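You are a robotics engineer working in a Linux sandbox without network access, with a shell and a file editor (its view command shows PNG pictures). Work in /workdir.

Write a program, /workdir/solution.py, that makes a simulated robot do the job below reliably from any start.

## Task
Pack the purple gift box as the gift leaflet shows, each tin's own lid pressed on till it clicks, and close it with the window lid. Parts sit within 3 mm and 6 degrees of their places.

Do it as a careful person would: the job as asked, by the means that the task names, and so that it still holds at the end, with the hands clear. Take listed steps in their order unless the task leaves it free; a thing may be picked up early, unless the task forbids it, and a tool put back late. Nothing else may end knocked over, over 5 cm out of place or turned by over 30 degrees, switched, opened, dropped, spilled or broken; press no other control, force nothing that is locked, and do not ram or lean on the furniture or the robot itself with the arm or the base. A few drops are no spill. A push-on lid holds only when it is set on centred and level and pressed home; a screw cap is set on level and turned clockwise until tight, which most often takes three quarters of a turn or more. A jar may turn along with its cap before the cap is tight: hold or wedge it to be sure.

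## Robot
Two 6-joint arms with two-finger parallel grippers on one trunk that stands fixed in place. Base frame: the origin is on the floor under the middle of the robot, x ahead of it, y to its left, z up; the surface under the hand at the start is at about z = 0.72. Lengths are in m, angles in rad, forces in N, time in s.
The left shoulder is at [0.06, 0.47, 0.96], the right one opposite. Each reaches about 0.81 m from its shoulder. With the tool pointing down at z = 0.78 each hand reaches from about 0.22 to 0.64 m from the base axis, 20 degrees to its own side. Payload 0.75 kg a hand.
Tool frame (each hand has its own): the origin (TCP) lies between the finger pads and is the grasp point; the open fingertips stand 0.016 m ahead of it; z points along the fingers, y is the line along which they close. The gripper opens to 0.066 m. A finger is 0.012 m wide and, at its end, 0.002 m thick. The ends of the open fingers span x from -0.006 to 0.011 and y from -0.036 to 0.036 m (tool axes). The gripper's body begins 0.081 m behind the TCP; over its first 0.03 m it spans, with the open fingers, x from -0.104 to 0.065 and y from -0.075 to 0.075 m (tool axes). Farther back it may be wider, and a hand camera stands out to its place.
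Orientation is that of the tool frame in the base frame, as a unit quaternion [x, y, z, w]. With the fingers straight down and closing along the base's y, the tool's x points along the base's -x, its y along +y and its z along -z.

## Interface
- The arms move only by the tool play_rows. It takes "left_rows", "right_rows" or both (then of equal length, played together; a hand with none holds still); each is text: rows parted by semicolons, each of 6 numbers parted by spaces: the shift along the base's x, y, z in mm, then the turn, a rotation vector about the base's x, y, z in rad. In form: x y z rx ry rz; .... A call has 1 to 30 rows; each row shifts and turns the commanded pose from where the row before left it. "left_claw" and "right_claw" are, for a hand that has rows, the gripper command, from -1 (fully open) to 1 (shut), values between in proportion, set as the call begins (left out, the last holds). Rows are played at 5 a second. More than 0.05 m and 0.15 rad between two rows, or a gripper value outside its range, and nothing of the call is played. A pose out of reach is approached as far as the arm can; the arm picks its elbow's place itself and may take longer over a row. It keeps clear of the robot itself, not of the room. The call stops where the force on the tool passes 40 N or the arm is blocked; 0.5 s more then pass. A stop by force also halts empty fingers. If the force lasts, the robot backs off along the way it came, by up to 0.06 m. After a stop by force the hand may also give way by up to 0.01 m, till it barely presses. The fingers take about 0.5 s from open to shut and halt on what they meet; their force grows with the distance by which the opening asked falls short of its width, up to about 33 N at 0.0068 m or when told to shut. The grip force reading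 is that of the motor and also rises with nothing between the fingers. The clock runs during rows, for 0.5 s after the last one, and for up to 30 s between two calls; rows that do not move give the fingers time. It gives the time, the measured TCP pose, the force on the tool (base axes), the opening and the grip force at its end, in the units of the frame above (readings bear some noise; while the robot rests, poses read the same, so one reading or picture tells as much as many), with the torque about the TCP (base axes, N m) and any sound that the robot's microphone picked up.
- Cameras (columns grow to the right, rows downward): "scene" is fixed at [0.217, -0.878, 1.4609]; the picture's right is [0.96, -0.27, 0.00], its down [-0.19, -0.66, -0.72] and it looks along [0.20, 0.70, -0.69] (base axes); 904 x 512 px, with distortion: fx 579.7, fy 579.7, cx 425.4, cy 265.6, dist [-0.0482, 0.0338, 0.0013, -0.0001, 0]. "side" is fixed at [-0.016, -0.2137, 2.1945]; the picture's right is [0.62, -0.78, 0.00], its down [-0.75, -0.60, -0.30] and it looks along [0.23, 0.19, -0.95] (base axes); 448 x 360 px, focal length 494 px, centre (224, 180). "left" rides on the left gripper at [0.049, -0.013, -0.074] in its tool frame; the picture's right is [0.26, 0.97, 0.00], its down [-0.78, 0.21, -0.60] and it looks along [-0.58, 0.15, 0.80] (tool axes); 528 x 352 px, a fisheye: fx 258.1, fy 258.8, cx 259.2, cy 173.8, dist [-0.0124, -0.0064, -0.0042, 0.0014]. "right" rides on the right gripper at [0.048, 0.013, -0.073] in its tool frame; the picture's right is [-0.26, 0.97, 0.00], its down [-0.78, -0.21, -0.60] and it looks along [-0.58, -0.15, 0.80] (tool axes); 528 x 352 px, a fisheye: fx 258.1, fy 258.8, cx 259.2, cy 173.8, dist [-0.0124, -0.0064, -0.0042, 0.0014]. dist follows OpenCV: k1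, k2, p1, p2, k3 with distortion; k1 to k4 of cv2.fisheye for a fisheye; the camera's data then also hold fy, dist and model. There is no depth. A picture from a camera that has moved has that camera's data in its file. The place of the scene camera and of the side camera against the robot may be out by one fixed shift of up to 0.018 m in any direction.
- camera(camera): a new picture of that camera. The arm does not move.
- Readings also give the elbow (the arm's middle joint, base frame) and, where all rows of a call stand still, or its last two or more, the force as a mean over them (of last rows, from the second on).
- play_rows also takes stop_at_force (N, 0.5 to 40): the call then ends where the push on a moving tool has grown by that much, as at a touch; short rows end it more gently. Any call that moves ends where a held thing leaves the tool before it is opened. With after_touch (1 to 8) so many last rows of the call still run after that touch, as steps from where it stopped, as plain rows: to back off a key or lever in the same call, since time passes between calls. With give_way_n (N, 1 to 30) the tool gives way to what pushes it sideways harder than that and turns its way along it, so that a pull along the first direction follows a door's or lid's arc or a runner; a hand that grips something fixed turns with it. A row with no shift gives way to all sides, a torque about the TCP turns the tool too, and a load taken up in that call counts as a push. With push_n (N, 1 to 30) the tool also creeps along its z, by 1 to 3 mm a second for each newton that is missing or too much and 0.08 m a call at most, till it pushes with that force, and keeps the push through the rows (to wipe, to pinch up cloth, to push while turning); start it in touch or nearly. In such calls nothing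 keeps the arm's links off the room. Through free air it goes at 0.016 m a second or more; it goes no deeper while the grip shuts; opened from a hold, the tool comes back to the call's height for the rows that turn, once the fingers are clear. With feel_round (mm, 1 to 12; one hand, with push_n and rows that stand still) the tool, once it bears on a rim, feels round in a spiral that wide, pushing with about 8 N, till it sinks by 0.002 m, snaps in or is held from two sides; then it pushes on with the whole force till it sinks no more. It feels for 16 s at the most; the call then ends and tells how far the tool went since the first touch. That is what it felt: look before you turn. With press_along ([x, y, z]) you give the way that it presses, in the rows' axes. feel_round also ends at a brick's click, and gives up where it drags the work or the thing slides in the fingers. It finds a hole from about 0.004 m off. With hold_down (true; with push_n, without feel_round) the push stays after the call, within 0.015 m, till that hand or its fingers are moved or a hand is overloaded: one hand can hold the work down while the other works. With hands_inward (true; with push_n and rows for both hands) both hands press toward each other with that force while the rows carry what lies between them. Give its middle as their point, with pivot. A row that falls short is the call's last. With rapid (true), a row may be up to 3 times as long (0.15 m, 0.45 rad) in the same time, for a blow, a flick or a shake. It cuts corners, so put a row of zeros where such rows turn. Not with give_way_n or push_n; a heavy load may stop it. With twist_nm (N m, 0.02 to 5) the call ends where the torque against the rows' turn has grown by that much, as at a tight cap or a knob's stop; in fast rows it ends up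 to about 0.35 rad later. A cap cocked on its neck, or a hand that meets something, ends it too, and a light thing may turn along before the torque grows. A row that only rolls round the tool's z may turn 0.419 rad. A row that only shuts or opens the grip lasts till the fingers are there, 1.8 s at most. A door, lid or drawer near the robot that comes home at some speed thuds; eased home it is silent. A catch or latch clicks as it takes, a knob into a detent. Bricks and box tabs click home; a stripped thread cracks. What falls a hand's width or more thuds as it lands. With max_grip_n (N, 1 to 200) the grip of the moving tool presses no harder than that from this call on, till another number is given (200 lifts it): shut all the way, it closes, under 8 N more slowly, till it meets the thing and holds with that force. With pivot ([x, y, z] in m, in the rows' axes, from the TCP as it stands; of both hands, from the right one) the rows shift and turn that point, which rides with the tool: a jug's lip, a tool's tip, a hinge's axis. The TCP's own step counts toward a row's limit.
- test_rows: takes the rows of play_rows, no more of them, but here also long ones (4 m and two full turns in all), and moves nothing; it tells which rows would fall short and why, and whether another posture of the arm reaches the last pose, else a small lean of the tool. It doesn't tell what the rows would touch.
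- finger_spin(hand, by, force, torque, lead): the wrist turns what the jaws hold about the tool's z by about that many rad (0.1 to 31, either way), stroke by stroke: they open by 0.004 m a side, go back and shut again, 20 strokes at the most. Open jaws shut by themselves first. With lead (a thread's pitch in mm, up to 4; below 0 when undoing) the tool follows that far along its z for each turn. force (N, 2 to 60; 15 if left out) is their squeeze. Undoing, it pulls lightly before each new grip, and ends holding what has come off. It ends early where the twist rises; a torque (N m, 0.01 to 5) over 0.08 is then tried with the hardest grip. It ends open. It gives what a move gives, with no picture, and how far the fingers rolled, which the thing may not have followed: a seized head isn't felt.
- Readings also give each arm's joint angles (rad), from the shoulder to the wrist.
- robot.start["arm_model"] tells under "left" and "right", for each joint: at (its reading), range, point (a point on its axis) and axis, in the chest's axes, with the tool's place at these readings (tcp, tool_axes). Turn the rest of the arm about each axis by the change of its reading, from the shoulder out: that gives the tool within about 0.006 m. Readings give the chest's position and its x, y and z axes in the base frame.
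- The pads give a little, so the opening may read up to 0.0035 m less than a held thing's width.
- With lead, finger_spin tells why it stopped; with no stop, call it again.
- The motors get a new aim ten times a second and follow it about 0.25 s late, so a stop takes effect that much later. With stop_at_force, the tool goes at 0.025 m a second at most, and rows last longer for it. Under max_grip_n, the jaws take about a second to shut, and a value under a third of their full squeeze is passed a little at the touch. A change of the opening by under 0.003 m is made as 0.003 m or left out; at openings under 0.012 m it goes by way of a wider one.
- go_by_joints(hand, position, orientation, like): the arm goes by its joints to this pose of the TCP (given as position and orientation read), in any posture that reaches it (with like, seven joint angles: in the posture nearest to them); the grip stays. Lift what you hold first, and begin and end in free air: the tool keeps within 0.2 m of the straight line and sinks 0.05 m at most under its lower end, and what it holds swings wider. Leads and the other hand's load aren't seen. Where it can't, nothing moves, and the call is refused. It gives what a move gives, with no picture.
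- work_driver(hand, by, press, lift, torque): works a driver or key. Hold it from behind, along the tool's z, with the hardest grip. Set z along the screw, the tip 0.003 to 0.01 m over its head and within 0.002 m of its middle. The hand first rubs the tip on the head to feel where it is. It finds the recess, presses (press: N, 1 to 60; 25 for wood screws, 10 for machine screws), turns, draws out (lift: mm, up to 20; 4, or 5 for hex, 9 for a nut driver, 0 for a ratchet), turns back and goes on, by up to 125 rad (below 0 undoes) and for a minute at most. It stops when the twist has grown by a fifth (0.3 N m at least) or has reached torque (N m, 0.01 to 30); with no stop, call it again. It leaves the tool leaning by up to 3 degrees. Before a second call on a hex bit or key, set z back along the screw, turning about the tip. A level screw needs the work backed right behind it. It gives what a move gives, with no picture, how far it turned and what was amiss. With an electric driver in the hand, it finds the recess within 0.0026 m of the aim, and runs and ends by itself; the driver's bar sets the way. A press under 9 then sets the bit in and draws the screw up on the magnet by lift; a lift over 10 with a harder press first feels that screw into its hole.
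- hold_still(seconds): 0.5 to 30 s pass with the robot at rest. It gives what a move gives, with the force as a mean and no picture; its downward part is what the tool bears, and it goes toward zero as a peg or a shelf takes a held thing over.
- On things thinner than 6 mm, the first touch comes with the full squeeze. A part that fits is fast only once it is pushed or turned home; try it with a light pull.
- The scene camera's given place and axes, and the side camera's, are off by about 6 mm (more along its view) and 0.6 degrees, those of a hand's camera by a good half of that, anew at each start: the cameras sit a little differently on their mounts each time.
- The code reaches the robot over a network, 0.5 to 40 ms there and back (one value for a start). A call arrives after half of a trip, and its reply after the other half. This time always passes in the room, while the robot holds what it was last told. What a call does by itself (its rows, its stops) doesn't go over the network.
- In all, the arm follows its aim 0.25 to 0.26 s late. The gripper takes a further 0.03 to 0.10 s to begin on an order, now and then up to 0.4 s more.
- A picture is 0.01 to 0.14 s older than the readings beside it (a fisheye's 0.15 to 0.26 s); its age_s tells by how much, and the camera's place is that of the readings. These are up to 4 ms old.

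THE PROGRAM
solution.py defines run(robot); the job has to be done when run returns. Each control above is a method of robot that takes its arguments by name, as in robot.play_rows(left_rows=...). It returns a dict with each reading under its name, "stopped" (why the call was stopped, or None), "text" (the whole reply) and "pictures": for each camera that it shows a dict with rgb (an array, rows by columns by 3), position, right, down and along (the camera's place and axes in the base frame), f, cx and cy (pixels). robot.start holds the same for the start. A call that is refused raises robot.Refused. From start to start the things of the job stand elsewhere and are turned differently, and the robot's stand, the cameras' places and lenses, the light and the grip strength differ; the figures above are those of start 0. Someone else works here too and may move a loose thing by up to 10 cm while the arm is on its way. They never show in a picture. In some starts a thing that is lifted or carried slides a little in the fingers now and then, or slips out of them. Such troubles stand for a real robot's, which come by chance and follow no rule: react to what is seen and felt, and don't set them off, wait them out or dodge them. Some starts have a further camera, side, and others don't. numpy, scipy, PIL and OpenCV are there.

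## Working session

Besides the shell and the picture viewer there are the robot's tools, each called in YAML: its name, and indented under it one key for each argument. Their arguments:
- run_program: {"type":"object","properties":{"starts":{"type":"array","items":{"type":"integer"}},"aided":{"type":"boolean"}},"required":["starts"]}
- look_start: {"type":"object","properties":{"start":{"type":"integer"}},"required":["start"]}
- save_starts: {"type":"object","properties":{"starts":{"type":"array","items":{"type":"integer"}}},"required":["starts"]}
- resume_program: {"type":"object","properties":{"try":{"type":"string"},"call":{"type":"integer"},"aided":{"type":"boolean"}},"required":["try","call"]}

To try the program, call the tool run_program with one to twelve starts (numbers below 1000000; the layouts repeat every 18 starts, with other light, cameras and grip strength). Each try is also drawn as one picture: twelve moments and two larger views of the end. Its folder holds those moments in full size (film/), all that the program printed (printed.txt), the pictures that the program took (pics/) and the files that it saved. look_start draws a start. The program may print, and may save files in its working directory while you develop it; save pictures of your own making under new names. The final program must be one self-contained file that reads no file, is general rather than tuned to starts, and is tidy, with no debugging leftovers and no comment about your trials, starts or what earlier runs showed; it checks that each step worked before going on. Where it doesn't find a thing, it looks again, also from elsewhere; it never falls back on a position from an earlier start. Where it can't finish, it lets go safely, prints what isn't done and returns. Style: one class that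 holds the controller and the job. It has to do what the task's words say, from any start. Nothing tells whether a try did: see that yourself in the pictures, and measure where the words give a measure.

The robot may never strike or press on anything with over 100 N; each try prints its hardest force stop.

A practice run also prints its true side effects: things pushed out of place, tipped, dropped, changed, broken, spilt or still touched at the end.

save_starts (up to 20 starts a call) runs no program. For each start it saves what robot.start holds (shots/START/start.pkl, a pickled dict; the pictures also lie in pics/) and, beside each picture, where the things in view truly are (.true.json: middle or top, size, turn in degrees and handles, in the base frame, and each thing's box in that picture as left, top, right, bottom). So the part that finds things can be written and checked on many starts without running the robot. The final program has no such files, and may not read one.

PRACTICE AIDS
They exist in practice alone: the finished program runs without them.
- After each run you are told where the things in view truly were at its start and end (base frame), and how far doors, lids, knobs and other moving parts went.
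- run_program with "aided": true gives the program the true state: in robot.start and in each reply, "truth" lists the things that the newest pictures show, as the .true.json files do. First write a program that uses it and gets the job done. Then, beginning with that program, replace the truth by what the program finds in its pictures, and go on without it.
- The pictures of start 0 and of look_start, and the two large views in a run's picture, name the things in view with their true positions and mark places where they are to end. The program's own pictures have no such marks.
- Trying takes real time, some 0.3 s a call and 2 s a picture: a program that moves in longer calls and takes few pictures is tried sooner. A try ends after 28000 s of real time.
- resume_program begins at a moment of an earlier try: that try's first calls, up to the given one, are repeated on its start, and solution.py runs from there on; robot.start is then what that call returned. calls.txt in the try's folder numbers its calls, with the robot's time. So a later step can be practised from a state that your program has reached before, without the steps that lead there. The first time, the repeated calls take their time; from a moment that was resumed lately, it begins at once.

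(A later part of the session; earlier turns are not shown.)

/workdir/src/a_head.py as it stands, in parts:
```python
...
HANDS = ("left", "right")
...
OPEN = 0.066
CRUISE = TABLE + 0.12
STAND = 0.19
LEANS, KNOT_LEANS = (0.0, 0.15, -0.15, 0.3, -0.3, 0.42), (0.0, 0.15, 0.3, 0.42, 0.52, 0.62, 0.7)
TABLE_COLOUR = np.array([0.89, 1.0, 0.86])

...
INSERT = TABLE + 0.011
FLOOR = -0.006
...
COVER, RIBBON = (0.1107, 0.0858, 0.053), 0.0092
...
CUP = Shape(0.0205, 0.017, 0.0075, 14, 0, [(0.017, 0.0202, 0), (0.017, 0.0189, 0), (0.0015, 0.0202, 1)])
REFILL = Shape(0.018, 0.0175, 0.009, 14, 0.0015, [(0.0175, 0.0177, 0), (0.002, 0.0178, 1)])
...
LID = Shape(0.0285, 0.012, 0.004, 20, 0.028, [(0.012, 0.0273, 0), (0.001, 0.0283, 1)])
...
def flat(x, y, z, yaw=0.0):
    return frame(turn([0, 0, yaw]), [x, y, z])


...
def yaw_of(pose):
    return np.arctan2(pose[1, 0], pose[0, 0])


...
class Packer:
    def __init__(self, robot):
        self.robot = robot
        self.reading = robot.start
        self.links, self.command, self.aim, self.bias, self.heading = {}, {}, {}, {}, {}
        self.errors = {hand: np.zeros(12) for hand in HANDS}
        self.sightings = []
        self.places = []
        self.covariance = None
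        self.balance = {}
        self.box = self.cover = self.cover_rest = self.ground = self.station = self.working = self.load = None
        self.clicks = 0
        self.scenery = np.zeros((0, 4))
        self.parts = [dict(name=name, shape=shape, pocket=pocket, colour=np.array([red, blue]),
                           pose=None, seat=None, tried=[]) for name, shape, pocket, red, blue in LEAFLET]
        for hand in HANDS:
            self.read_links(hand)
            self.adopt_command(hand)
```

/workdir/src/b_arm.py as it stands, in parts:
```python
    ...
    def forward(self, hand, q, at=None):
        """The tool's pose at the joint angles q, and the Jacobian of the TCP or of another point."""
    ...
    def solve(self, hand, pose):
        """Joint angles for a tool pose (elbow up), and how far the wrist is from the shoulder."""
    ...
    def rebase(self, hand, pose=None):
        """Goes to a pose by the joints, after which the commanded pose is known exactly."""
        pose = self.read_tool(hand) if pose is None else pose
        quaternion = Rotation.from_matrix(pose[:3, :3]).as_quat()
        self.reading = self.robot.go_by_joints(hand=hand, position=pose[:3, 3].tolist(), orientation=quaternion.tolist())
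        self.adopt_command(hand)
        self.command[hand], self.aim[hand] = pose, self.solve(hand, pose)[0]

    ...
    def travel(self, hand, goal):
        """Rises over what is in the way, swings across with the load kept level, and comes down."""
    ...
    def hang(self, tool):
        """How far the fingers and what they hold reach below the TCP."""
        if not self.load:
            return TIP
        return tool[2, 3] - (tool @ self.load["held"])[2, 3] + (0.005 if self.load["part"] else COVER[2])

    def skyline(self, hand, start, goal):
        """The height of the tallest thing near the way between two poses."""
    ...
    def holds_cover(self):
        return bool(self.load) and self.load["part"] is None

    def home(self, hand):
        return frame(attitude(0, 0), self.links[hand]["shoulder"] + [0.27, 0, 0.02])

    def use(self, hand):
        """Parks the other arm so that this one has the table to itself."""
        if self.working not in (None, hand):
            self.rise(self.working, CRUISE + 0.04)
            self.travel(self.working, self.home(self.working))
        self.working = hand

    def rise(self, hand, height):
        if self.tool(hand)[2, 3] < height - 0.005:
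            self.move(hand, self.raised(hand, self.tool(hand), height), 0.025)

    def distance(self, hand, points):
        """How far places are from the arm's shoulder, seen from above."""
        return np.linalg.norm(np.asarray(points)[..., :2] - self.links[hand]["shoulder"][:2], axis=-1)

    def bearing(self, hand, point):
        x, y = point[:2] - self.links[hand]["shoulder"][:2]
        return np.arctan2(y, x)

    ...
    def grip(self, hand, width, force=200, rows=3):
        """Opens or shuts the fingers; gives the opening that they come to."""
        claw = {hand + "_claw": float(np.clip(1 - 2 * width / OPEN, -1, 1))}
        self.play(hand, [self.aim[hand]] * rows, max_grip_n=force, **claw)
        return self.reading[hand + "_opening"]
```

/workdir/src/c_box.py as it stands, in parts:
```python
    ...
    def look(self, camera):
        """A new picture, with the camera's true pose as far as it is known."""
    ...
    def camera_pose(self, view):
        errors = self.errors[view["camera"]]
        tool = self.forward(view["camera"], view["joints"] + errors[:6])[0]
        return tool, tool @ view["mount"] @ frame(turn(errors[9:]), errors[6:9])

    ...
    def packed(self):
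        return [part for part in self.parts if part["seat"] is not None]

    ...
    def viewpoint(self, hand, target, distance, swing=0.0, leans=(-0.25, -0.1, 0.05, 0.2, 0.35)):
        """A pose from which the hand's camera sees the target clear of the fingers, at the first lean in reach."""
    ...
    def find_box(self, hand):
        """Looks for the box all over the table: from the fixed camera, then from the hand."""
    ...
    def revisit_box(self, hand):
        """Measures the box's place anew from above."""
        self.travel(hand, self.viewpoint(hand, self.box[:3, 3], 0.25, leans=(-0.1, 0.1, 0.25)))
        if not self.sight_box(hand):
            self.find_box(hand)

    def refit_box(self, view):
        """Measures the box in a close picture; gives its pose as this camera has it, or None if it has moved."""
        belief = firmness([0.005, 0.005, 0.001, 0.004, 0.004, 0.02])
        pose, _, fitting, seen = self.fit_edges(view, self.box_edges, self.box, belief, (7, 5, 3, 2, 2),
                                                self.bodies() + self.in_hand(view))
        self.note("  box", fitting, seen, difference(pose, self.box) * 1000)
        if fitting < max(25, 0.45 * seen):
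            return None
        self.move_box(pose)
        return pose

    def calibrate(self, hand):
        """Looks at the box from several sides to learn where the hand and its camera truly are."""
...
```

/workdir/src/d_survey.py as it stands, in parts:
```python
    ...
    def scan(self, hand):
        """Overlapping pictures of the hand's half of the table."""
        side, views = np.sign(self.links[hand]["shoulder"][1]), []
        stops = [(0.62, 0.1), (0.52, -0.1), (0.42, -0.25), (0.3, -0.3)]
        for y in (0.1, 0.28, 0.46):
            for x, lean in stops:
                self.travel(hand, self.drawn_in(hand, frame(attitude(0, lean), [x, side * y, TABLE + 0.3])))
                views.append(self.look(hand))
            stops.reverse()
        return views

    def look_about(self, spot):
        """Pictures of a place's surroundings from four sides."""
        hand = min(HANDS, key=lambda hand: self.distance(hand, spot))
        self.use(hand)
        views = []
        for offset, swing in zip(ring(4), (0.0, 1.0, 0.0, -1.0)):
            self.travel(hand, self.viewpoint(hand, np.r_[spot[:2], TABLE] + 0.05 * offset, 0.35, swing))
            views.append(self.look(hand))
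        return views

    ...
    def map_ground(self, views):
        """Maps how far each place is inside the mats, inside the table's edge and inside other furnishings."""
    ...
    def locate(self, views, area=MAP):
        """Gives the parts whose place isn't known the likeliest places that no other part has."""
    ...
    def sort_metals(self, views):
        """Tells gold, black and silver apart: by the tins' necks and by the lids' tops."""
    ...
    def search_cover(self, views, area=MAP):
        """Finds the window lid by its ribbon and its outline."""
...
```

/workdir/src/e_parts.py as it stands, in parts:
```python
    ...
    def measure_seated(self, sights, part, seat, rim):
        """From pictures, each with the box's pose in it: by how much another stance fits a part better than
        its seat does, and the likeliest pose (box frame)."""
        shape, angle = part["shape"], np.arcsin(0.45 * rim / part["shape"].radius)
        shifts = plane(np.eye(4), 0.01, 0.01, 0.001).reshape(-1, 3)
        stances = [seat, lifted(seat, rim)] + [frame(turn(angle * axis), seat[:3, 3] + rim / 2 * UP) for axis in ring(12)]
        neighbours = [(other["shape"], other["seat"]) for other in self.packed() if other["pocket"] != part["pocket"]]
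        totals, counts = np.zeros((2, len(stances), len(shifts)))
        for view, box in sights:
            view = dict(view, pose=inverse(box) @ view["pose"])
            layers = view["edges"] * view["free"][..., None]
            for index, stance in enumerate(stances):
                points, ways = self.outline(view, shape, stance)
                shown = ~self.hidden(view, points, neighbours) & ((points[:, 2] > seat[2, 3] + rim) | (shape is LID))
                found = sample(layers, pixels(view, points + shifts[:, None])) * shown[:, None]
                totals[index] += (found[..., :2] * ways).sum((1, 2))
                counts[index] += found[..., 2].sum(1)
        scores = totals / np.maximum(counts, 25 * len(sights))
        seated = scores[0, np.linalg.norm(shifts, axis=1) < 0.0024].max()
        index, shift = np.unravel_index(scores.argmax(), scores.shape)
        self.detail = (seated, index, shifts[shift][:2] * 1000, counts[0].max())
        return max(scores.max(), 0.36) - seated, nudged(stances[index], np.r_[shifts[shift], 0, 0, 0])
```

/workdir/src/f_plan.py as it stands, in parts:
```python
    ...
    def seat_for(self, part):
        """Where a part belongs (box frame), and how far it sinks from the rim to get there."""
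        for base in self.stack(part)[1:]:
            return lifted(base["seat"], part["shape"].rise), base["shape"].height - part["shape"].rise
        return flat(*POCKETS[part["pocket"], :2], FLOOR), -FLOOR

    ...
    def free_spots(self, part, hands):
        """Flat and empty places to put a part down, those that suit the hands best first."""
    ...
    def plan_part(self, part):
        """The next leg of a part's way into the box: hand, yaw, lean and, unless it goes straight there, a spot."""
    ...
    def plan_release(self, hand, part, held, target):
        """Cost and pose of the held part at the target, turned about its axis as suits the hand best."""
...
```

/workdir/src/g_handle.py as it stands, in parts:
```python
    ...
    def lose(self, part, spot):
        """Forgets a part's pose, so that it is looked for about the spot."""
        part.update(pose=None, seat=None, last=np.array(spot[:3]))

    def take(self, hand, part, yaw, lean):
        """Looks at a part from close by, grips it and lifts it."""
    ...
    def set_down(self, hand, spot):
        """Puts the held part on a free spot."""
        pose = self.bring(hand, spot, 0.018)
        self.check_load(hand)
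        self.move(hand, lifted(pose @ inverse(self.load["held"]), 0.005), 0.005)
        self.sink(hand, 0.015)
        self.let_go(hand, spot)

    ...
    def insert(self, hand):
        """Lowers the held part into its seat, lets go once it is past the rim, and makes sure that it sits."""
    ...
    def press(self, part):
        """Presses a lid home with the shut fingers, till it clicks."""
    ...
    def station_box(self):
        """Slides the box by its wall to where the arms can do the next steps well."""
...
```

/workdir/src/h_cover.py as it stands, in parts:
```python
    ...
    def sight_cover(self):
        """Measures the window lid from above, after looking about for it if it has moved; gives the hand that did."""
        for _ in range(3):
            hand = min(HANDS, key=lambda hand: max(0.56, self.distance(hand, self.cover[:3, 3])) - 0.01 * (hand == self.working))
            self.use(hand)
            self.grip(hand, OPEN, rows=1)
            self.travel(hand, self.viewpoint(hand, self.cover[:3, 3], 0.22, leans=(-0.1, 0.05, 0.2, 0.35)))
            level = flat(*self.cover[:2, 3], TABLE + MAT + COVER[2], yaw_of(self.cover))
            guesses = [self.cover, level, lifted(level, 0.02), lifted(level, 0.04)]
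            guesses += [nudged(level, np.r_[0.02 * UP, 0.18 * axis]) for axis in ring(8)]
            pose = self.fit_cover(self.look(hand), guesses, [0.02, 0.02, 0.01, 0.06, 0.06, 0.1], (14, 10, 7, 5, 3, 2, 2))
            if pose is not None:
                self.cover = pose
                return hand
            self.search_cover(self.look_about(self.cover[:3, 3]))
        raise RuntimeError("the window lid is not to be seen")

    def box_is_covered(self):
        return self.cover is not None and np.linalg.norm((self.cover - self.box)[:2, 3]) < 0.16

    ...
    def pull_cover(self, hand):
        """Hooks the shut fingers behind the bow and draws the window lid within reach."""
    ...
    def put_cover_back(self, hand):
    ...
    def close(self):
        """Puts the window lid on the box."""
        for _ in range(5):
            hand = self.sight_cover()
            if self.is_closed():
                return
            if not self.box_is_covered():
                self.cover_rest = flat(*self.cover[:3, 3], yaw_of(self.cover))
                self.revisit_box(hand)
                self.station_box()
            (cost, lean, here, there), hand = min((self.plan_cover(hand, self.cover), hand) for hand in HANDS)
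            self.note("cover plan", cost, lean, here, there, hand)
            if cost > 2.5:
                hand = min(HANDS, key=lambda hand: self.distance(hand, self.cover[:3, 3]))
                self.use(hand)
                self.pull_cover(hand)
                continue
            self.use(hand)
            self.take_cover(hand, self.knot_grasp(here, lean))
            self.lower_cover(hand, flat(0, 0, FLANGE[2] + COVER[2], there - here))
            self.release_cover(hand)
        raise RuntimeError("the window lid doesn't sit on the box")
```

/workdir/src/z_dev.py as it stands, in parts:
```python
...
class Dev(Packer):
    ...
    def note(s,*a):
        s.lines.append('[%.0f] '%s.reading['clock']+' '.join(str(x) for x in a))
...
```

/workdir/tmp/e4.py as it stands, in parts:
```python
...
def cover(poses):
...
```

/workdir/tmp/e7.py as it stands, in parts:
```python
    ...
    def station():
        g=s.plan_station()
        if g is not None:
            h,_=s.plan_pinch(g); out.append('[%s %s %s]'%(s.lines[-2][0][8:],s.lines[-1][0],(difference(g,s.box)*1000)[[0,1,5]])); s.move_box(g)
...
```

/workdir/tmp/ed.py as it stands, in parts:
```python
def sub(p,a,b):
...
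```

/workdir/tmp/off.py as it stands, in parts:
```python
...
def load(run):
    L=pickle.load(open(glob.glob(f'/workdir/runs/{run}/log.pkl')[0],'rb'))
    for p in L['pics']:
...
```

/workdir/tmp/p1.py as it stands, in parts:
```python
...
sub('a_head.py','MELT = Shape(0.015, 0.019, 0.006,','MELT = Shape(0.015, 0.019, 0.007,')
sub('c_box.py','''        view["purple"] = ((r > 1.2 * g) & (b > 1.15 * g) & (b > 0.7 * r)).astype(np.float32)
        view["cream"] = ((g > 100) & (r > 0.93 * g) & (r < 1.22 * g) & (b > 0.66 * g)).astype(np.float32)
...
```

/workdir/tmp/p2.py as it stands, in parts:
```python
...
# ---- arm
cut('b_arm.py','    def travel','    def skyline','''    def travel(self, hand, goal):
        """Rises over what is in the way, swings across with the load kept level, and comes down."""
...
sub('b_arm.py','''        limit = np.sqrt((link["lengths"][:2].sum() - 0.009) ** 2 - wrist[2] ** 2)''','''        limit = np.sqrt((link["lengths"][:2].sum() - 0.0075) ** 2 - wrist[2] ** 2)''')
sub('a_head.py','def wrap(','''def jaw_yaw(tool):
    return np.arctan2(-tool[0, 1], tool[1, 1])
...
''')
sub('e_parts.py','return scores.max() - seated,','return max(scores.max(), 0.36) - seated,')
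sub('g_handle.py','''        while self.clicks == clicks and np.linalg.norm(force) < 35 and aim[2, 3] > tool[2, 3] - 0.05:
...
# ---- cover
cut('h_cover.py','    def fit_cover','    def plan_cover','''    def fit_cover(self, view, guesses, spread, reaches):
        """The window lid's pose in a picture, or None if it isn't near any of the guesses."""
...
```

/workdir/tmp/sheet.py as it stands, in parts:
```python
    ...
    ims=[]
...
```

View /workdir/tmp/a.png

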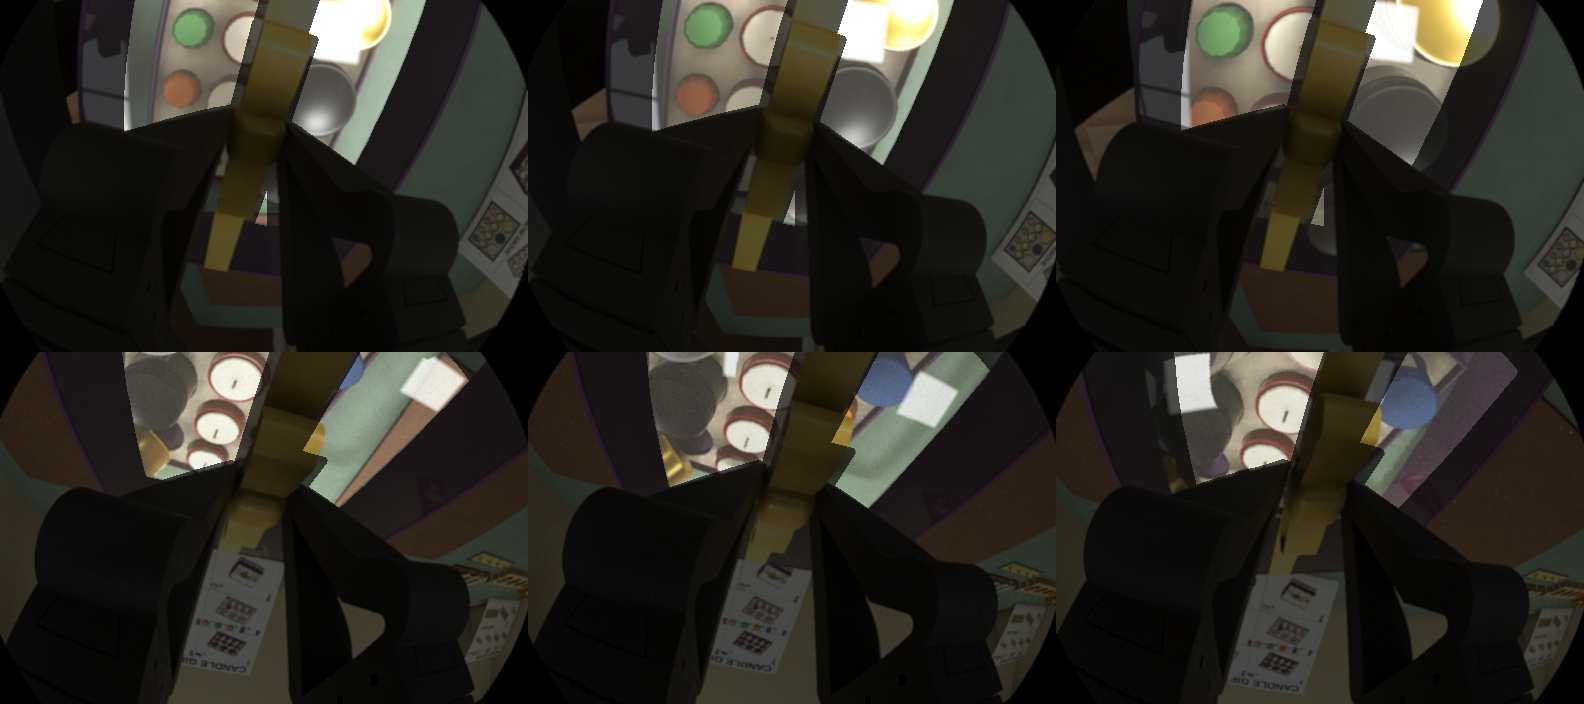

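```bash
cd /workdir && cat > src/i_job.py <<'E'
    # ---------------------------------------------------------------- the job

    def survey(self):
        """Calibrates both arms on the box, and finds the parts, the window lid and the free ground."""
        self.ground = None
        for part in self.parts:
            part["pose"] = None
        for hand in HANDS:
            self.rebase(hand, self.home(hand))
            self.look(hand)
        views = []
        for hand in HANDS[::-1]:
            self.use(hand)
            if self.box is None:
                self.find_box(hand)
            else:
                self.revisit_box(hand)
            self.calibrate(hand)
            views += self.scan(hand)
        for view in views:
            view["tool"], view["pose"] = self.camera_pose(view)
        self.search_cover(views)
        if self.cover is None:
            raise RuntimeError("the window lid is not to be seen")
        self.map_ground(views)
        self.locate(views)
        self.sort_metals(views + self.find_missing())

    def find_missing(self):
        """Looks for the parts whose place isn't known, about where they were last and then all over; gives the pictures."""
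        views = []
        for part in self.parts:
            if part["pose"] is None and "last" in part:
                views += self.look_about(part["last"])
                self.locate(views, (*part["last"][:2], 0.18, 0.18))
        for hand in sorted(HANDS, key=lambda hand: hand != self.working):
            if any(part["pose"] is None for part in self.parts):
                self.use(hand)
                views += self.scan(hand)
                self.locate(views)
        for part in self.parts:
            if part["pose"] is None:
                raise RuntimeError("the %s is not to be seen" % part["name"])
        return views

    def pack(self, part):
        """Brings one part to its place, by way of a free spot where one grasp won't do."""
        self.find_missing()
        if part["seat"] is None:
            alike = [other for other in self.parts if other["name"] == part["name"] and other["seat"] is None]
            target = self.box @ self.seat_for(part)[0]
            nearest = min(alike, key=lambda other: np.linalg.norm((other["pose"] - target)[:2, 3]))
            part["pose"], nearest["pose"] = nearest["pose"], part["pose"]
        for _ in range(4):
            if part["seat"] is None:
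                self.review_station(part)
                hand, yaw, lean, spot = self.plan_part(part)
                self.take(hand, part, yaw, lean)
                if spot is None:
                    self.insert(hand)
                else:
                    self.set_down(hand, spot)
        if part["seat"] is None:
            raise RuntimeError("the %s can't be brought to the box" % part["name"])
        if part["shape"] is LID and not part["pressed"]:
            self.press(part)

    def review_station(self, part):
        """Thinks about the box's place again when the cups are done with or the box has been moved."""
        stage = part["shape"] in (CUP, REFILL)
        if self.station is None or self.station[0] != stage or np.linalg.norm((self.box - self.station[1])[:2, 3]) > 0.025:
            self.station_box()
            self.station = (stage, self.box)

    def inspect(self):
        """Looks over the packed box from two sides; gives the parts that don't sit in their places."""
        hand = self.nearest_hand(self.box[:3, 3])
        self.use(hand)
        self.grip(hand, OPEN, rows=1)
        sights, amiss = [], []
        for swing in (-1.3, 1.3):
            self.travel(hand, self.viewpoint(hand, self.box[:3, 3], 0.2, swing, (-0.15, 0.0, 0.15)))
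            view = self.look(hand)
            box = self.refit_box(view)
            if box is None:
                raise RuntimeError("the box isn't where it was")
            sights.append((view, box))
        for part in {part["pocket"]: part for part in self.packed()}.values():
            misfit, pose = self.measure_seated(sights, part, *self.seat_for(part))
            self.note("INSPECT", part["name"], "%.2f" % misfit, "%.2f" % self.detail[0], self.detail[1:])
            if misfit > 0.1:
                part.update(pose=self.box @ pose, seat=None)
                amiss.append(part)
        return amiss

    def free_hand(self):
        """Gets the working hand clear of everything, and empty."""
        hand = self.working
        part, tool = self.load and self.load["part"], self.tool(hand)
        if self.load and self.reading[hand + "_opening"] < (2 * part["shape"].radius - 0.008 if part else RIBBON):
            if part:
                self.lose(part, tool[:3, 3])
            else:
                self.cover = flat(*tool[:2, 3], self.cover[2, 3], yaw_of(tool @ self.load["held"]))
            self.load = None
        if not self.load:
            self.grip(hand, self.reading[hand + "_opening"] + 0.008)
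        self.rise(hand, self.skyline(hand, tool, tool) + self.hang(tool) + 0.03)
        self.rebase(hand)
        if self.holds_cover():
            self.put_cover_back(hand)
        elif self.load:
            spots = self.free_spots(part, [hand]) + [part["pose"]]
            self.set_down(hand, min(spots, key=lambda spot: self.plan_release(hand, part, self.load["held"], spot)[0]))
        self.grip(hand, OPEN, rows=1)

    def persist(self, step, *arguments):
        """Does a step; after a mishap, frees the hand, finds the box again and tries anew."""
        for attempt in range(ATTEMPTS):
            try:
                if attempt and self.working:
                    self.free_hand()
                    if self.ground is not None and not self.box_is_covered():
                        self.revisit_box(self.nearest_hand(self.box[:3, 3]))
                return step(*arguments)
            except self.mishaps as mishap:
                self.note("MISHAP", mishap)
                print("Mishap:", mishap)
                last = mishap
        raise RuntimeError(last)

    def stand_down(self):
        """Puts down what is still held and parks the arms."""
        for _ in range(3):
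            try:
                if self.load:
                    self.free_hand()
                return self.use(None)
            except self.mishaps as mishap:
                print("Mishap:", mishap)

    def work(self):
        try:
            self.persist(self.survey)
            todo = self.parts
            for _ in range(3):
                for part in todo:
                    self.persist(self.pack, part)
                todo = todo and self.persist(self.inspect)
            if todo:
                raise RuntimeError("not all parts sit in their places")
            self.persist(self.close)
            print("The box is packed and closed.")
        except RuntimeError as mishap:
            left = [part["name"] for part in self.parts
                    if part["seat"] is None or (part["shape"] is LID and not part["pressed"])]
            print("Stopped: %s. Not done: %s." % (mishap, ", ".join(left + ["window lid"])))
        self.stand_down()
E
cat > tmp/p3.py <<'E'
from ed import *
sub('a_head.py','pose=None, seat=None, tried=[])','pose=None, seat=None, pressed=False, tried=[])')
sub('a_head.py','        self.clicks = 0\n','        self.clicks = self.scans = 0\n        self.mishaps = (RuntimeError, ValueError, cv2.error, robot.Refused)\n')
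sub('a_head.py','STAND = 0.19\n','STAND = 0.19\nATTEMPTS = 7\n')
sub('b_arm.py','    def bearing(','''    def nearest_hand(self, point):
        """The hand to look at a place with: the working one, unless it is too far off."""
        return min(HANDS, key=lambda hand: max(0.56, self.distance(hand, point)) - 0.01 * (hand == self.working))

    def bearing(''')
sub('h_cover.py','''            hand = min(HANDS, key=lambda hand: max(0.56, self.distance(hand, self.cover[:3, 3])) - 0.01 * (hand == self.working))
''','''            hand = self.nearest_hand(self.cover[:3, 3])
''')
sub('h_cover.py','''                self.revisit_box(hand)
                self.station_box()''','''                self.station_box()''')
sub('h_cover.py','''            hand = self.sight_cover()
''','''            self.sight_cover()
''')
sub('h_cover.py','''if it has moved; gives the hand that did."""''','''if it has moved."""''')
sub('h_cover.py','''                self.cover = pose
                return hand''','''                self.cover = pose
                return''')
sub('h_cover.py','''                self.pull_cover(hand)
''','''                self.pull_cover(hand)
''')
sub('c_box.py','''        """Measures the box's place anew from above."""
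''','''        """Measures the box's place anew from above."""
        self.use(hand)
''')
sub('c_box.py','if fitting < max(25, 0.45 * seen):','if fitting < max(20, (0.28 if self.holds_cover() else 0.42) * seen):')
sub('d_survey.py','''        stops = [(0.62, 0.1), (0.52, -0.1), (0.42, -0.25), (0.3, -0.3)]
        for y in (0.1, 0.28, 0.46):''','''        stops = [(0.62, 0.1), (0.52, -0.1), (0.42, -0.25), (0.3, -0.3)]
        shift, self.scans = (0, 0.06, -0.05)[self.scans // 2 % 3], self.scans + 1
        for y in np.array([0.1, 0.28, 0.46]) + shift:''')
sub('d_survey.py','''        hand = min(HANDS, key=lambda hand: self.distance(hand, spot))
        self.use(hand)
''','''        hand = self.nearest_hand(spot)
        self.use(hand)
        self.grip(hand, OPEN, rows=1)
''')
sub('e_parts.py','''        return max(scores.max(), 0.36) - seated,''','''        misfit = max(scores.max(), 0.36) - seated if counts[0].max() > 25 * len(sights) else 0.0
        return misfit,''')
E
cd tmp && python3 p3.py && cd .. && cat > tmp/sumry.py <<'E'
import sys,glob,re
for a in sys.argv[1:]:
  for f in sorted(glob.glob('/workdir/runs/%s/log.txt'%(a.replace('_','_start') if '_' in a else a+'_*'))):
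    print('==',f.split('/')[-2]); row=''; insp=''
    for l in open(f):
        t=l.split('] ',1)[-1].strip(); n=lambda s:[float(x) for x in re.findall(r'-?\d+\.?\d*(?:e-?\d+)?',s)]
        if t.startswith('plan'): row+=('L' if 'left' in t else 'R')+t.split('lean ')[1].split()[0]+' '
        elif t.startswith('seen'): v=n(t); row+='s%.2f%s '%(v[-1],' t%.2f'%v[-2] if v[-2] else '')
        elif t.startswith('pic'): pic=t.split()[1]
        elif t.startswith('held'):
            v=n(t)
            if abs(v[4])>45 or abs(v[2])>2 or abs(v[0])>2.5 or v[6]<.33: row+='h(%.1f,%.1f,%.0f,%.2f) '%(v[0],v[2],v[4],v[6])
        elif t.startswith('-1 '): v=n(t); row+='|%.1f '%(v[1]**2+v[2]**2)**.5
        elif t.startswith('wriggled'): row+='w '
        elif t.startswith('depth'): row+='d'+t.split()[1]+' '
        elif t.startswith('SEAT'): print(pic,re.sub(r'\(np.*?\)\) ','',re.sub(r'\s+',' ',t[5:])).replace('[(','').replace(')]',''),'::',row); row=''
        elif t.startswith('INSPECT'): insp+=' '+'/'.join(re.findall(r'\d\.\d\d',t)[:2])
        elif t.startswith(('MISHAP','real','Trace','closed?','down','cover plan','dragged','pull')) or (t.startswith('!!') and 'snap' not in t):
            if insp: print('inspect',insp); insp=''
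            print(pic,row,t[:150]); row=''
E
./build.sh xx && cp -r src bak/src_019
```

```text
(no output)
```

run_program:
  starts: [19,22]
  aided: true

```text
start 19: the program ran to its end; ended at 1056 s after 702 calls; force stops 0; side effects: none; picture: runs/019_start19/film.png
truly, at the start (base frame, m): purple gift box middle [0.425, 0.008, 0.73], turned -96.0 degrees; gold gift candle middle [0.403, -0.433, 0.739], turned -25.0 degrees; black gift candle middle [0.317, -0.439, 0.739], turned 170.0 degrees; silver gift candle middle [0.53, -0.345, 0.745], turned -90.0 degrees; red tea light cup middle [0.28, 0.436, 0.733], turned 21.0 degrees; tea light refill middle [0.341, 0.402, 0.74], turned 0.0 degrees; red tea light cup middle [0.235, 0.329, 0.732], turned -104.0 degrees; tea light refill middle [0.341, 0.331, 0.74], turned 0.0 degrees; red tea light cup middle [0.272, 0.26, 0.734], turned 0.0 degrees; tea light refill middle [0.348, 0.253, 0.74], turned -80.0 degrees; red tea light cup middle [0.253, 0.165, 0.734], turned 129.0 degrees; tea light refill middle [0.423, 0.171, 0.74], turned -8.0 degrees; pink wax melt middle [0.411, -0.169, 0.735], turned 60.0 degrees; green wax melt middle [0.329, -0.19, 0.735], turned -176.0 degrees; orange wax melt middle [0.581, -0.182, 0.733], turned 53.0 degrees; blue match tube middle [0.287, -0.283, 0.747], turned -148.0 degrees
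truly, at the end (base frame, m): purple gift box middle [0.332, 0.016, 0.73], turned -93.0 degrees; gold gift candle middle [0.38, 0.082, 0.744], turned 70.0 degrees; black gift candle middle [0.376, 0.014, 0.744], turned -46.0 degrees; silver gift candle middle [0.372, -0.056, 0.744], turned -49.0 degrees; red tea light cup middle [0.315, -0.061, 0.733], turned 94.0 degrees; tea light refill middle [0.315, -0.06, 0.742], turned -130.0 degrees; red tea light cup middle [0.318, -0.01, 0.733], turned -123.0 degrees; tea light refill middle [0.318, -0.01, 0.742], turned -34.0 degrees; red tea light cup middle [0.321, 0.041, 0.733], turned -56.0 degrees; tea light refill middle [0.32, 0.041, 0.742], turned -99.0 degrees; red tea light cup middle [0.323, 0.092, 0.733], turned 72.0 degrees; tea light refill middle [0.323, 0.091, 0.742], turned -23.0 degrees; pink wax melt middle [0.28, 0.095, 0.734], turned -86.0 degrees; green wax melt middle [0.277, 0.044, 0.734], turned 142.0 degrees; orange wax melt middle [0.275, -0.007, 0.734], turned -171.0 degrees; blue match tube middle [0.271, -0.058, 0.746], turned -166.0 degrees
Mishap: the right arm stopped: out of reach
Mishap: the gold lid can't be brought to its place in this grasp
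The box is packed and closed.

start 22: the program ran to its end; ended at 623 s after 413 calls; force stops 0; side effects: none; picture: runs/019_start22/film.png
truly, at the start (base frame, m): purple gift box middle [0.483, -0.048, 0.73], turned -162.0 degrees; gold gift candle middle [0.474, -0.495, 0.739], turned 114.0 degrees; black gift candle middle [0.502, -0.384, 0.745], turned 82.0 degrees; silver gift candle middle [0.625, -0.44, 0.745], turned 13.0 degrees; red tea light cup middle [0.357, 0.384, 0.734], turned 158.0 degrees; tea light refill middle [0.438, 0.358, 0.74], turned 0.0 degrees; red tea light cup middle [0.369, 0.287, 0.734], turned 0.0 degrees; tea light refill middle [0.438, 0.287, 0.74], turned 0.0 degrees; red tea light cup middle [0.369, 0.216, 0.734], turned 0.0 degrees; tea light refill middle [0.438, 0.216, 0.74], turned 0.0 degrees; red tea light cup middle [0.345, 0.109, 0.733], turned 104.0 degrees; tea light refill middle [0.458, 0.13, 0.74], turned 51.0 degrees; pink wax melt middle [0.541, -0.225, 0.735], turned 0.0 degrees; green wax melt middle [0.473, -0.198, 0.735], turned -165.0 degrees; orange wax melt middle [0.709, -0.19, 0.73], turned 29.0 degrees; blue match tube middle [0.378, -0.319, 0.747], turned 88.0 degrees
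truly, at the end (base frame, m): purple gift box middle [0.399, -0.064, 0.73], turned 176.0 degrees; gold gift candle middle [0.474, -0.495, 0.739], turned 114.0 degrees; black gift candle middle [0.502, -0.384, 0.745], turned 82.0 degrees; silver gift candle middle [0.625, -0.44, 0.745], turned 13.0 degrees; red tea light cup middle [0.324, -0.047, 0.733], turned 133.0 degrees; tea light refill middle [0.324, -0.047, 0.742], turned -40.0 degrees; red tea light cup middle [0.375, -0.05, 0.733], turned -31.0 degrees; tea light refill middle [0.375, -0.051, 0.742], turned -33.0 degrees; red tea light cup middle [0.426, -0.054, 0.733], turned -18.0 degrees; tea light refill middle [0.425, -0.053, 0.742], turned -26.0 degrees; red tea light cup middle [0.476, -0.056, 0.733], turned 104.0 degrees; tea light refill middle [0.476, -0.056, 0.742], turned 37.0 degrees; pink wax melt middle [0.479, -0.013, 0.734], turned 11.0 degrees; green wax melt middle [0.428, -0.009, 0.734], turned -145.0 degrees; orange wax melt middle [0.709, -0.19, 0.73], turned 29.0 degrees; blue match tube middle [0.378, -0.319, 0.747], turned 88.0 degrees
Mishap: the right arm stopped: out of reach
Mishap: the right arm stopped: out of reach
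Mishap: the right arm stopped: out of reach
Mishap: the right arm stopped: out of reach
Mishap: the right arm stopped: out of reach
Mishap: the right arm stopped: out of reach
Mishap: the right arm stopped: out of reach
Stopped: the right arm stopped: out of reach. Not done: orange melt, blue tube, gold tin, black tin, silver tin, gold lid, black lid, silver lid, window lid.
```

```bash
cd /workdir && python3 tmp/sumry.py 019 | cut -c1-200
```

```text
== 019_start19
41  dragged [ 3.5 -1.   0.   0.   0.  14.5]
47 red cup 0.00 0.68 0.725, 0 :: L-0.15 s0.64 |1.0 d4.5 
53 red cup 0.00 0.71 0.725, 0 :: L0.00 s0.66 |1.9 w d4.6 
62 red cup 0.00 0.71 0.725, 0 :: L-0.30 s0.72 t0.23 L0.00 s0.67 |0.6 d4.8 
68 red cup 0.00 0.70 0.725, 0 :: L-0.30 s0.65 t0.26 |1.7 w d4.8 
74 refill 0.00 0.87 0.728, 0 :: L0.00 s0.76 |0.7 d9.8 
80 refill 0.00 0.84 0.728, 0 :: L0.00 s0.70 |1.4 d9.1 
86 refill 0.00 0.82 0.728, 0 :: L0.00 s0.69 |1.5 d8.9 
92 refill 0.00 0.85 0.728, 0 :: L0.15 s0.70 |1.7 d8.6 
101 pink melt 0.01 0.52 0.725, 0 :: R0.55 s0.63 L-0.15 s0.65 |1.1 d5.2 
107 green melt 0.00 0.54 0.725, 0 :: R0.00 s0.59 |0.7 w d5.8 
109 R0.30 s0.55 t0.32 s0.45 t0.30  MISHAP the right arm stopped: out of reach
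116 orange melt 0.00 0.55 0.725, 0 :: R0.42 s0.58 t0.33 |1.7 w w h(0.6,-0.8,46,0.49) d2.7 
122 blue tube 0.00 0.58 0.725, 0 :: R0.00 s0.69 |1.2 h(-1.8,3.3,-13,0.51) d9.5 
129 gold tin 0.00 0.79 0.725, 0 :: R0.42 s0.69 |1.4 d5.5 
136 black tin 0.00 0.77 0.725, 0 :: R0.15 s0.74 |1.1 w d5.5 
143 silver tin 0.00 0.55 0.725, 0 :: R0.00 s0.65 |0.6 d6.2 
147 R0.30 s0.60 h(-2.8,1.4,5,0.53) |1.2 w h(-2.6,-1.6,-270,0.72) d-3.0  MISHAP the gold lid can't be brought to its place in this grasp
155 gold lid 0.00 0.62 (np.int64(0), array([-1., 2.]), np.float64(159.0)) :: R0.30 s0.69 |0.5 d10.1 
162 black lid 0.00 0.60 (np.int64(0), array([ 1., -1.]), np.float64(142.0)) :: R0.00 s0.59 |1.0 w d9.3 
169 silver lid 0.00 0.73 (np.int64(0), array([0., 0.]), np.float64(146.0)) :: R0.00 s0.70 |0.6 d9.6 
inspect  0.00/0.86 0.00/0.89 0.00/0.86 0.00/0.89 0.01/0.62 0.05/0.64 0.01/0.73 0.00/0.66 0.00/0.72 0.00/0.69 0.00/0.52
173  closed? [171.4 322.3  -0.1] 0.012313917878405554 0.4084821431016623
173  cover plan 0.0 0.0 0 0 left
179 w  down [ 0.2 -1.7  3.1 -4.5  6.2  2.9]
180  closed? [-0.1 -1.2 -0.8] 0.015887857761123163 0.004308813306700854
180  real 1070
== 019_start22
38  dragged [ 0.5  1.2  0.   0.   0.  -5.4]
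44 red cup 0.00 0.76 0.725, 0 :: L0.30 s0.73 t0.24 |0.8 w d5.2 
54 red cup 0.00 0.79 0.725, 0 :: L0.15 s0.72 |1.9 w w d2.0 |0.5 w d1.6 |0.8 w d1.6 
60 red cup 0.00 0.74 0.725, 0 :: L0.00 s0.69 |0.3 h(0.3,-2.2,-4,0.70) d2.5 
66 red cup 0.00 0.73 0.725, 0 :: L0.00 s0.71 |2.3 h(-0.9,-1.2,-72,0.59) d4.1 
72 refill 0.00 0.81 0.728, 0 :: L0.30 s0.73 |1.6 d9.1 
78 refill 0.00 0.89 0.728, 0 :: L0.15 s0.76 |3.4 h(-1.6,2.2,-18,0.47) d9.9 
84 refill 0.00 0.87 0.728, 0 :: L0.00 s0.82 |2.9 w d8.1 
90 refill 0.00 0.85 0.728, 0 :: L0.00 s0.84 |1.0 d9.4 
92  dragged [-3.1  0.6  0.   0.   0.  -5.1]
98 pink melt 0.00 0.56 0.725, 0 :: R0.30 s0.58 h(-2.7,1.0,3,0.43) |1.5 d5.1 
104 green melt 0.00 0.61 0.725, 0 :: R0.15 s0.54 |1.4 w d4.0 
105 R0.55 s0.55  MISHAP the right arm stopped: out of reach
106 R0.55  MISHAP the right arm stopped: out of reach
107 R0.55  MISHAP the right arm stopped: out of reach
108 R0.55  MISHAP the right arm stopped: out of reach
109 R0.55  MISHAP the right arm stopped: out of reach
110 R0.55  MISHAP the right arm stopped: out of reach
111 R0.55  MISHAP the right arm stopped: out of reach
111  real 585
```

View /workdir/runs/019_start19/film.png

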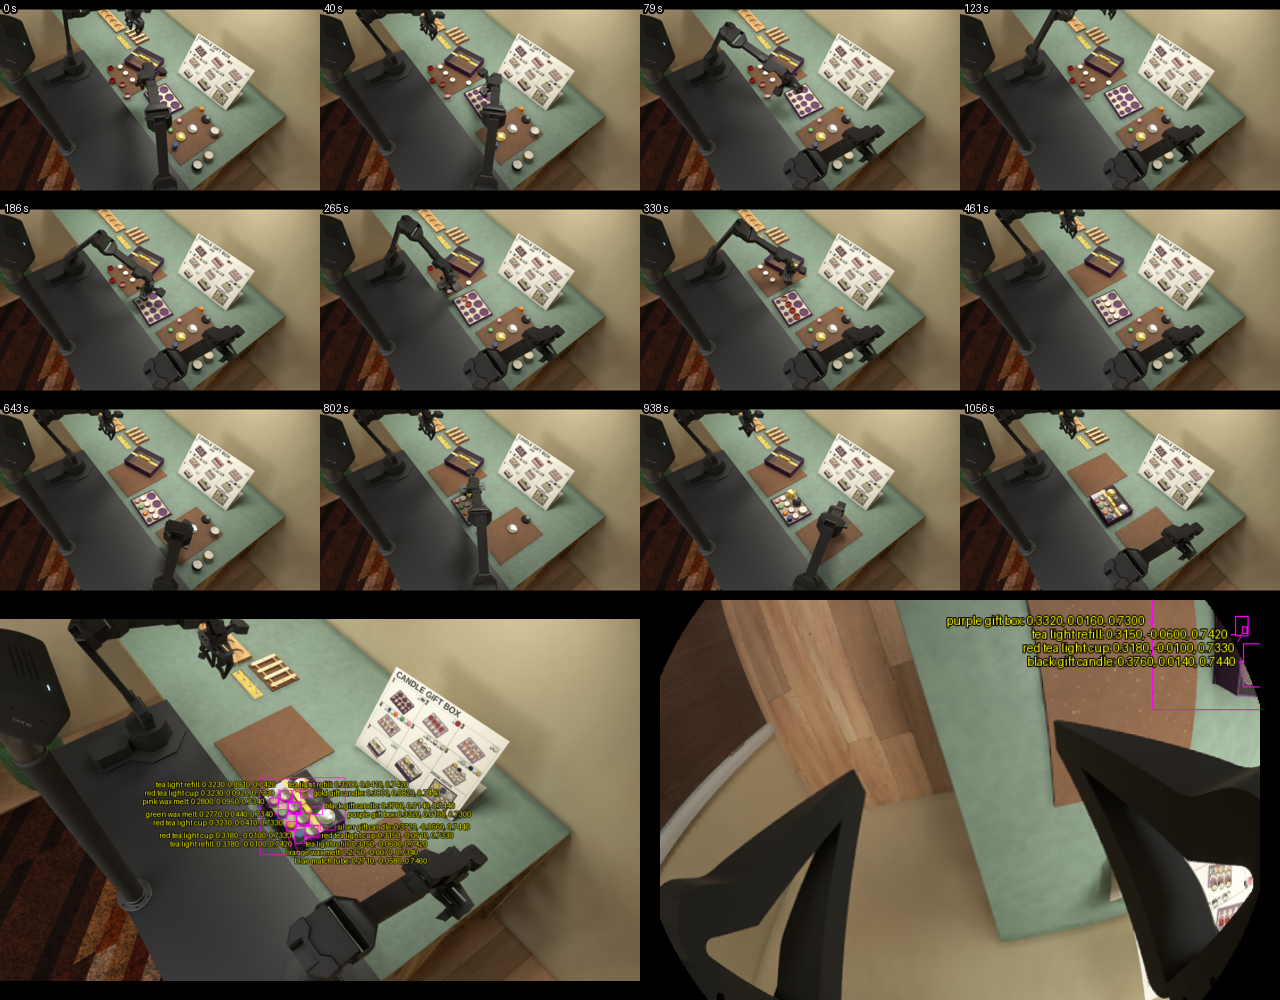

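```bash
cd /workdir && grep -n -B6 -A1 "MISHAP" runs/019_start22/log.txt | head -30 | cut -c1-260; grep -n -B8 "MISHAP" runs/019_start19/log.txt | cut -c1-220; cat > tmp/g2.py <<'E'
from off import *
for run,t0,t1 in (('019_start22',540,580),('019_start19',0,0)):
    s,L=load(run); prev=None
    for m in L['moves']:
        hand,q0,aim,q,r,o=m
        if any('reach' in k or 'reach' in str(v) for k,v in r.items()):
            P=s.forward(hand,aim)[0]; 
            print(run,r['clock'],'q0',q0,'aim',aim,'q',q,'span %.3f'%s.solve(hand,P)[1],P[:3,3],{k:v for k,v in r.items() if 'reach' in k},s.links[hand]['crook'])
    print(s.links['right']['limits'].T)
E
cd tmp; python3 g2.py | cut -c1-420
```

```text
382-[538] pic 104 right check_seat<insert
383-[538]   box 169 249 [ -0.7   0.6  -0.2   0.3   0.5 -10.9]
384-[538] SEAT green melt 0.00 0.61 (np.int64(0), array([0., 0.]), np.float64(169.0)) [(0.725, 0)]
385-[538] plan orange melt 2.11 right yaw 0.41 lean 0.55 [ 475. -225.  726.] [9.0, 9.0, np.float64(2.18), np.float64(2.18), np.float64(2.18), np.float64(2.11), np.float64(2.11), np.float64(2.11)]
386-[543] pic 105 right take<pack
387-[543] seen [ 3.1 -1.1 -0.7 -0.2  1.2 -0. ] foot -0.7 tilt 0.00 score 0.55
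388:[544] MISHAP the right arm stopped: out of reach
389-[552] pic 106 right sight_box<revisit_box
390-[552] sight right 0.045 1.03 323 370 [-1.  -1.7  0.6  1.4  0.9 11.8]
391-[552] plan orange melt 2.13 right yaw 1.01 lean 0.55 [ 325. -210.  720.] [9.0, 9.0, np.float64(2.2), np.float64(2.2), np.float64(2.2), np.float64(2.13), np.float64(2.13), np.float64(2.13)]
392:[557] MISHAP the right arm stopped: out of reach
393-[564] pic 107 right sight_box<revisit_box
394-[564] sight right 0.045 1.04 314 348 [ 1.6 -0.2  0.3  5.2 -0.  -1.6]
395-[564] plan orange melt 2.13 right yaw 1.01 lean 0.55 [ 325. -210.  720.] [9.0, 9.0, np.float64(2.2), np.float64(2.2), np.float64(2.2), np.float64(2.13), np.float64(2.13), np.float64(2.13)]
396:[569] MISHAP the right arm stopped: out of reach
397-[576] pic 108 right sight_box<revisit_box
398-[576] sight right 0.045 1.04 313 378 [-0.3  0.1  0.4 -2.9 -1.   0.3]
399-[576] plan orange melt 2.13 right yaw 1.01 lean 0.55 [ 325. -210.  720.] [9.0, 9.0, np.float64(2.2), np.float64(2.2), np.float64(2.2), np.float64(2.13), np.float64(2.13), np.float64(2.13)]
400:[581] MISHAP the right arm stopped: out of reach
401-[587] pic 109 right sight_box<revisit_box
402-[587] sight right 0.045 1.04 317 372 [-1.1 -0.9  0.4 -1.1  0.7  0.5]
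403-[587] plan orange melt 2.13 right yaw 1.01 lean 0.55 [ 325. -210.  720.] [9.0, 9.0, np.float64(2.2), np.float64(2.2), np.float64(2.2), np.float64(2.13), np.float64(2.13), np.float64(2.13)]
404:[592] MISHAP the right arm stopped: out of reach
405-[600] pic 110 right sight_box<revisit_box
406-[600] sight right 0.045 1.03 305 339 [ 1.6  0.4 -0.3  1.2 -0.7 -3.1]
407-[600] plan orange melt 2.13 right yaw 1.01 lean 0.55 [ 325. -210.  720.] [9.0, 9.0, np.float64(2.2), np.float64(2.2), np.float64(2.2), np.float64(2.13), np.float64(2.13), np.float64(2.13)]
408:[605] MISHAP the right arm stopped: out of reach
409-[611] pic 111 right sight_box<revisit_box
410-[611] sight right 0.045 1.05 324 365 [-0.3  1.1  0.   5.  -1.4  2.5]
411-[611] plan orange melt 2.13 right yaw 1.01 lean 0.55 [ 325. -210.  720.] [9.0, 9.0, np.float64(2.2), np.float64(2.2), np.float64(2.2), np.float64(2.14), np.float64(2.13), np.float64(2.13)]
374-[572] pic 107 right check_seat<insert
375-[572]   box 147 226 [ 0.3  0.2 -0.1 -0.9 -0.3 -2.3]
376-[572] SEAT green melt 0.00 0.54 (np.int64(0), array([1., 1.]), np.float64(164.0)) [(0.725, 0)]
377-[572] plan orange melt 0.28 right yaw 0.50 lean 0.30 None [9.0, np.float64(0.28)]
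378-[576] pic 108 right take<pack
379-[576] seen [ -3.4   1.2   4.5   1.7 320.5   0.2] foot 4.5 tilt 0.32 score 0.55
380-[580] pic 109 right take<pack
381-[580] seen [ -0.4   1.7  -0.3  -6.8 -25.    0.2] foot 4.2 tilt 0.30 score 0.45
382:[581] MISHAP the right arm stopped: out of reach
--
545-[802]    wriggled
546-[802]    sink 7.5: 8.5 0.4 [-0.9 -0.9 -0.8]
547-[803]    sink 10.0: 8.5 0.0 [-0.2 -0.8 -0.7]
548-[804]    sink 12.5: 8.7 3.4 [-0.1 -0.6 -0.9]
549-[804] pic 147 right check_load<insert
550-[804]   held [  -2.6    0.5   -1.6    3.2 -269.6   -0.7] 0.72
551-[804]   depth -3.0 [-1.6 -0.   7.2] 0.27
552-[807] release 3.05
553:[807] MISHAP the gold lid can't be brought to its place in this graspTraceback (most recent call last):
  File "/workdir/tmp/g2.py", line 3, in <module>
    s,L=load(run); prev=None
        ~~~~^^^^^
  File "/workdir/tmp/off.py", line 13, in load
    r=R(); r.start=L['start']; s=Packer(r); s.note=lambda *a:None
                                 ~~~~~~^^^
  File "packer", line 237, in __init__
AttributeError: 'R' object has no attribute 'Refused'
```

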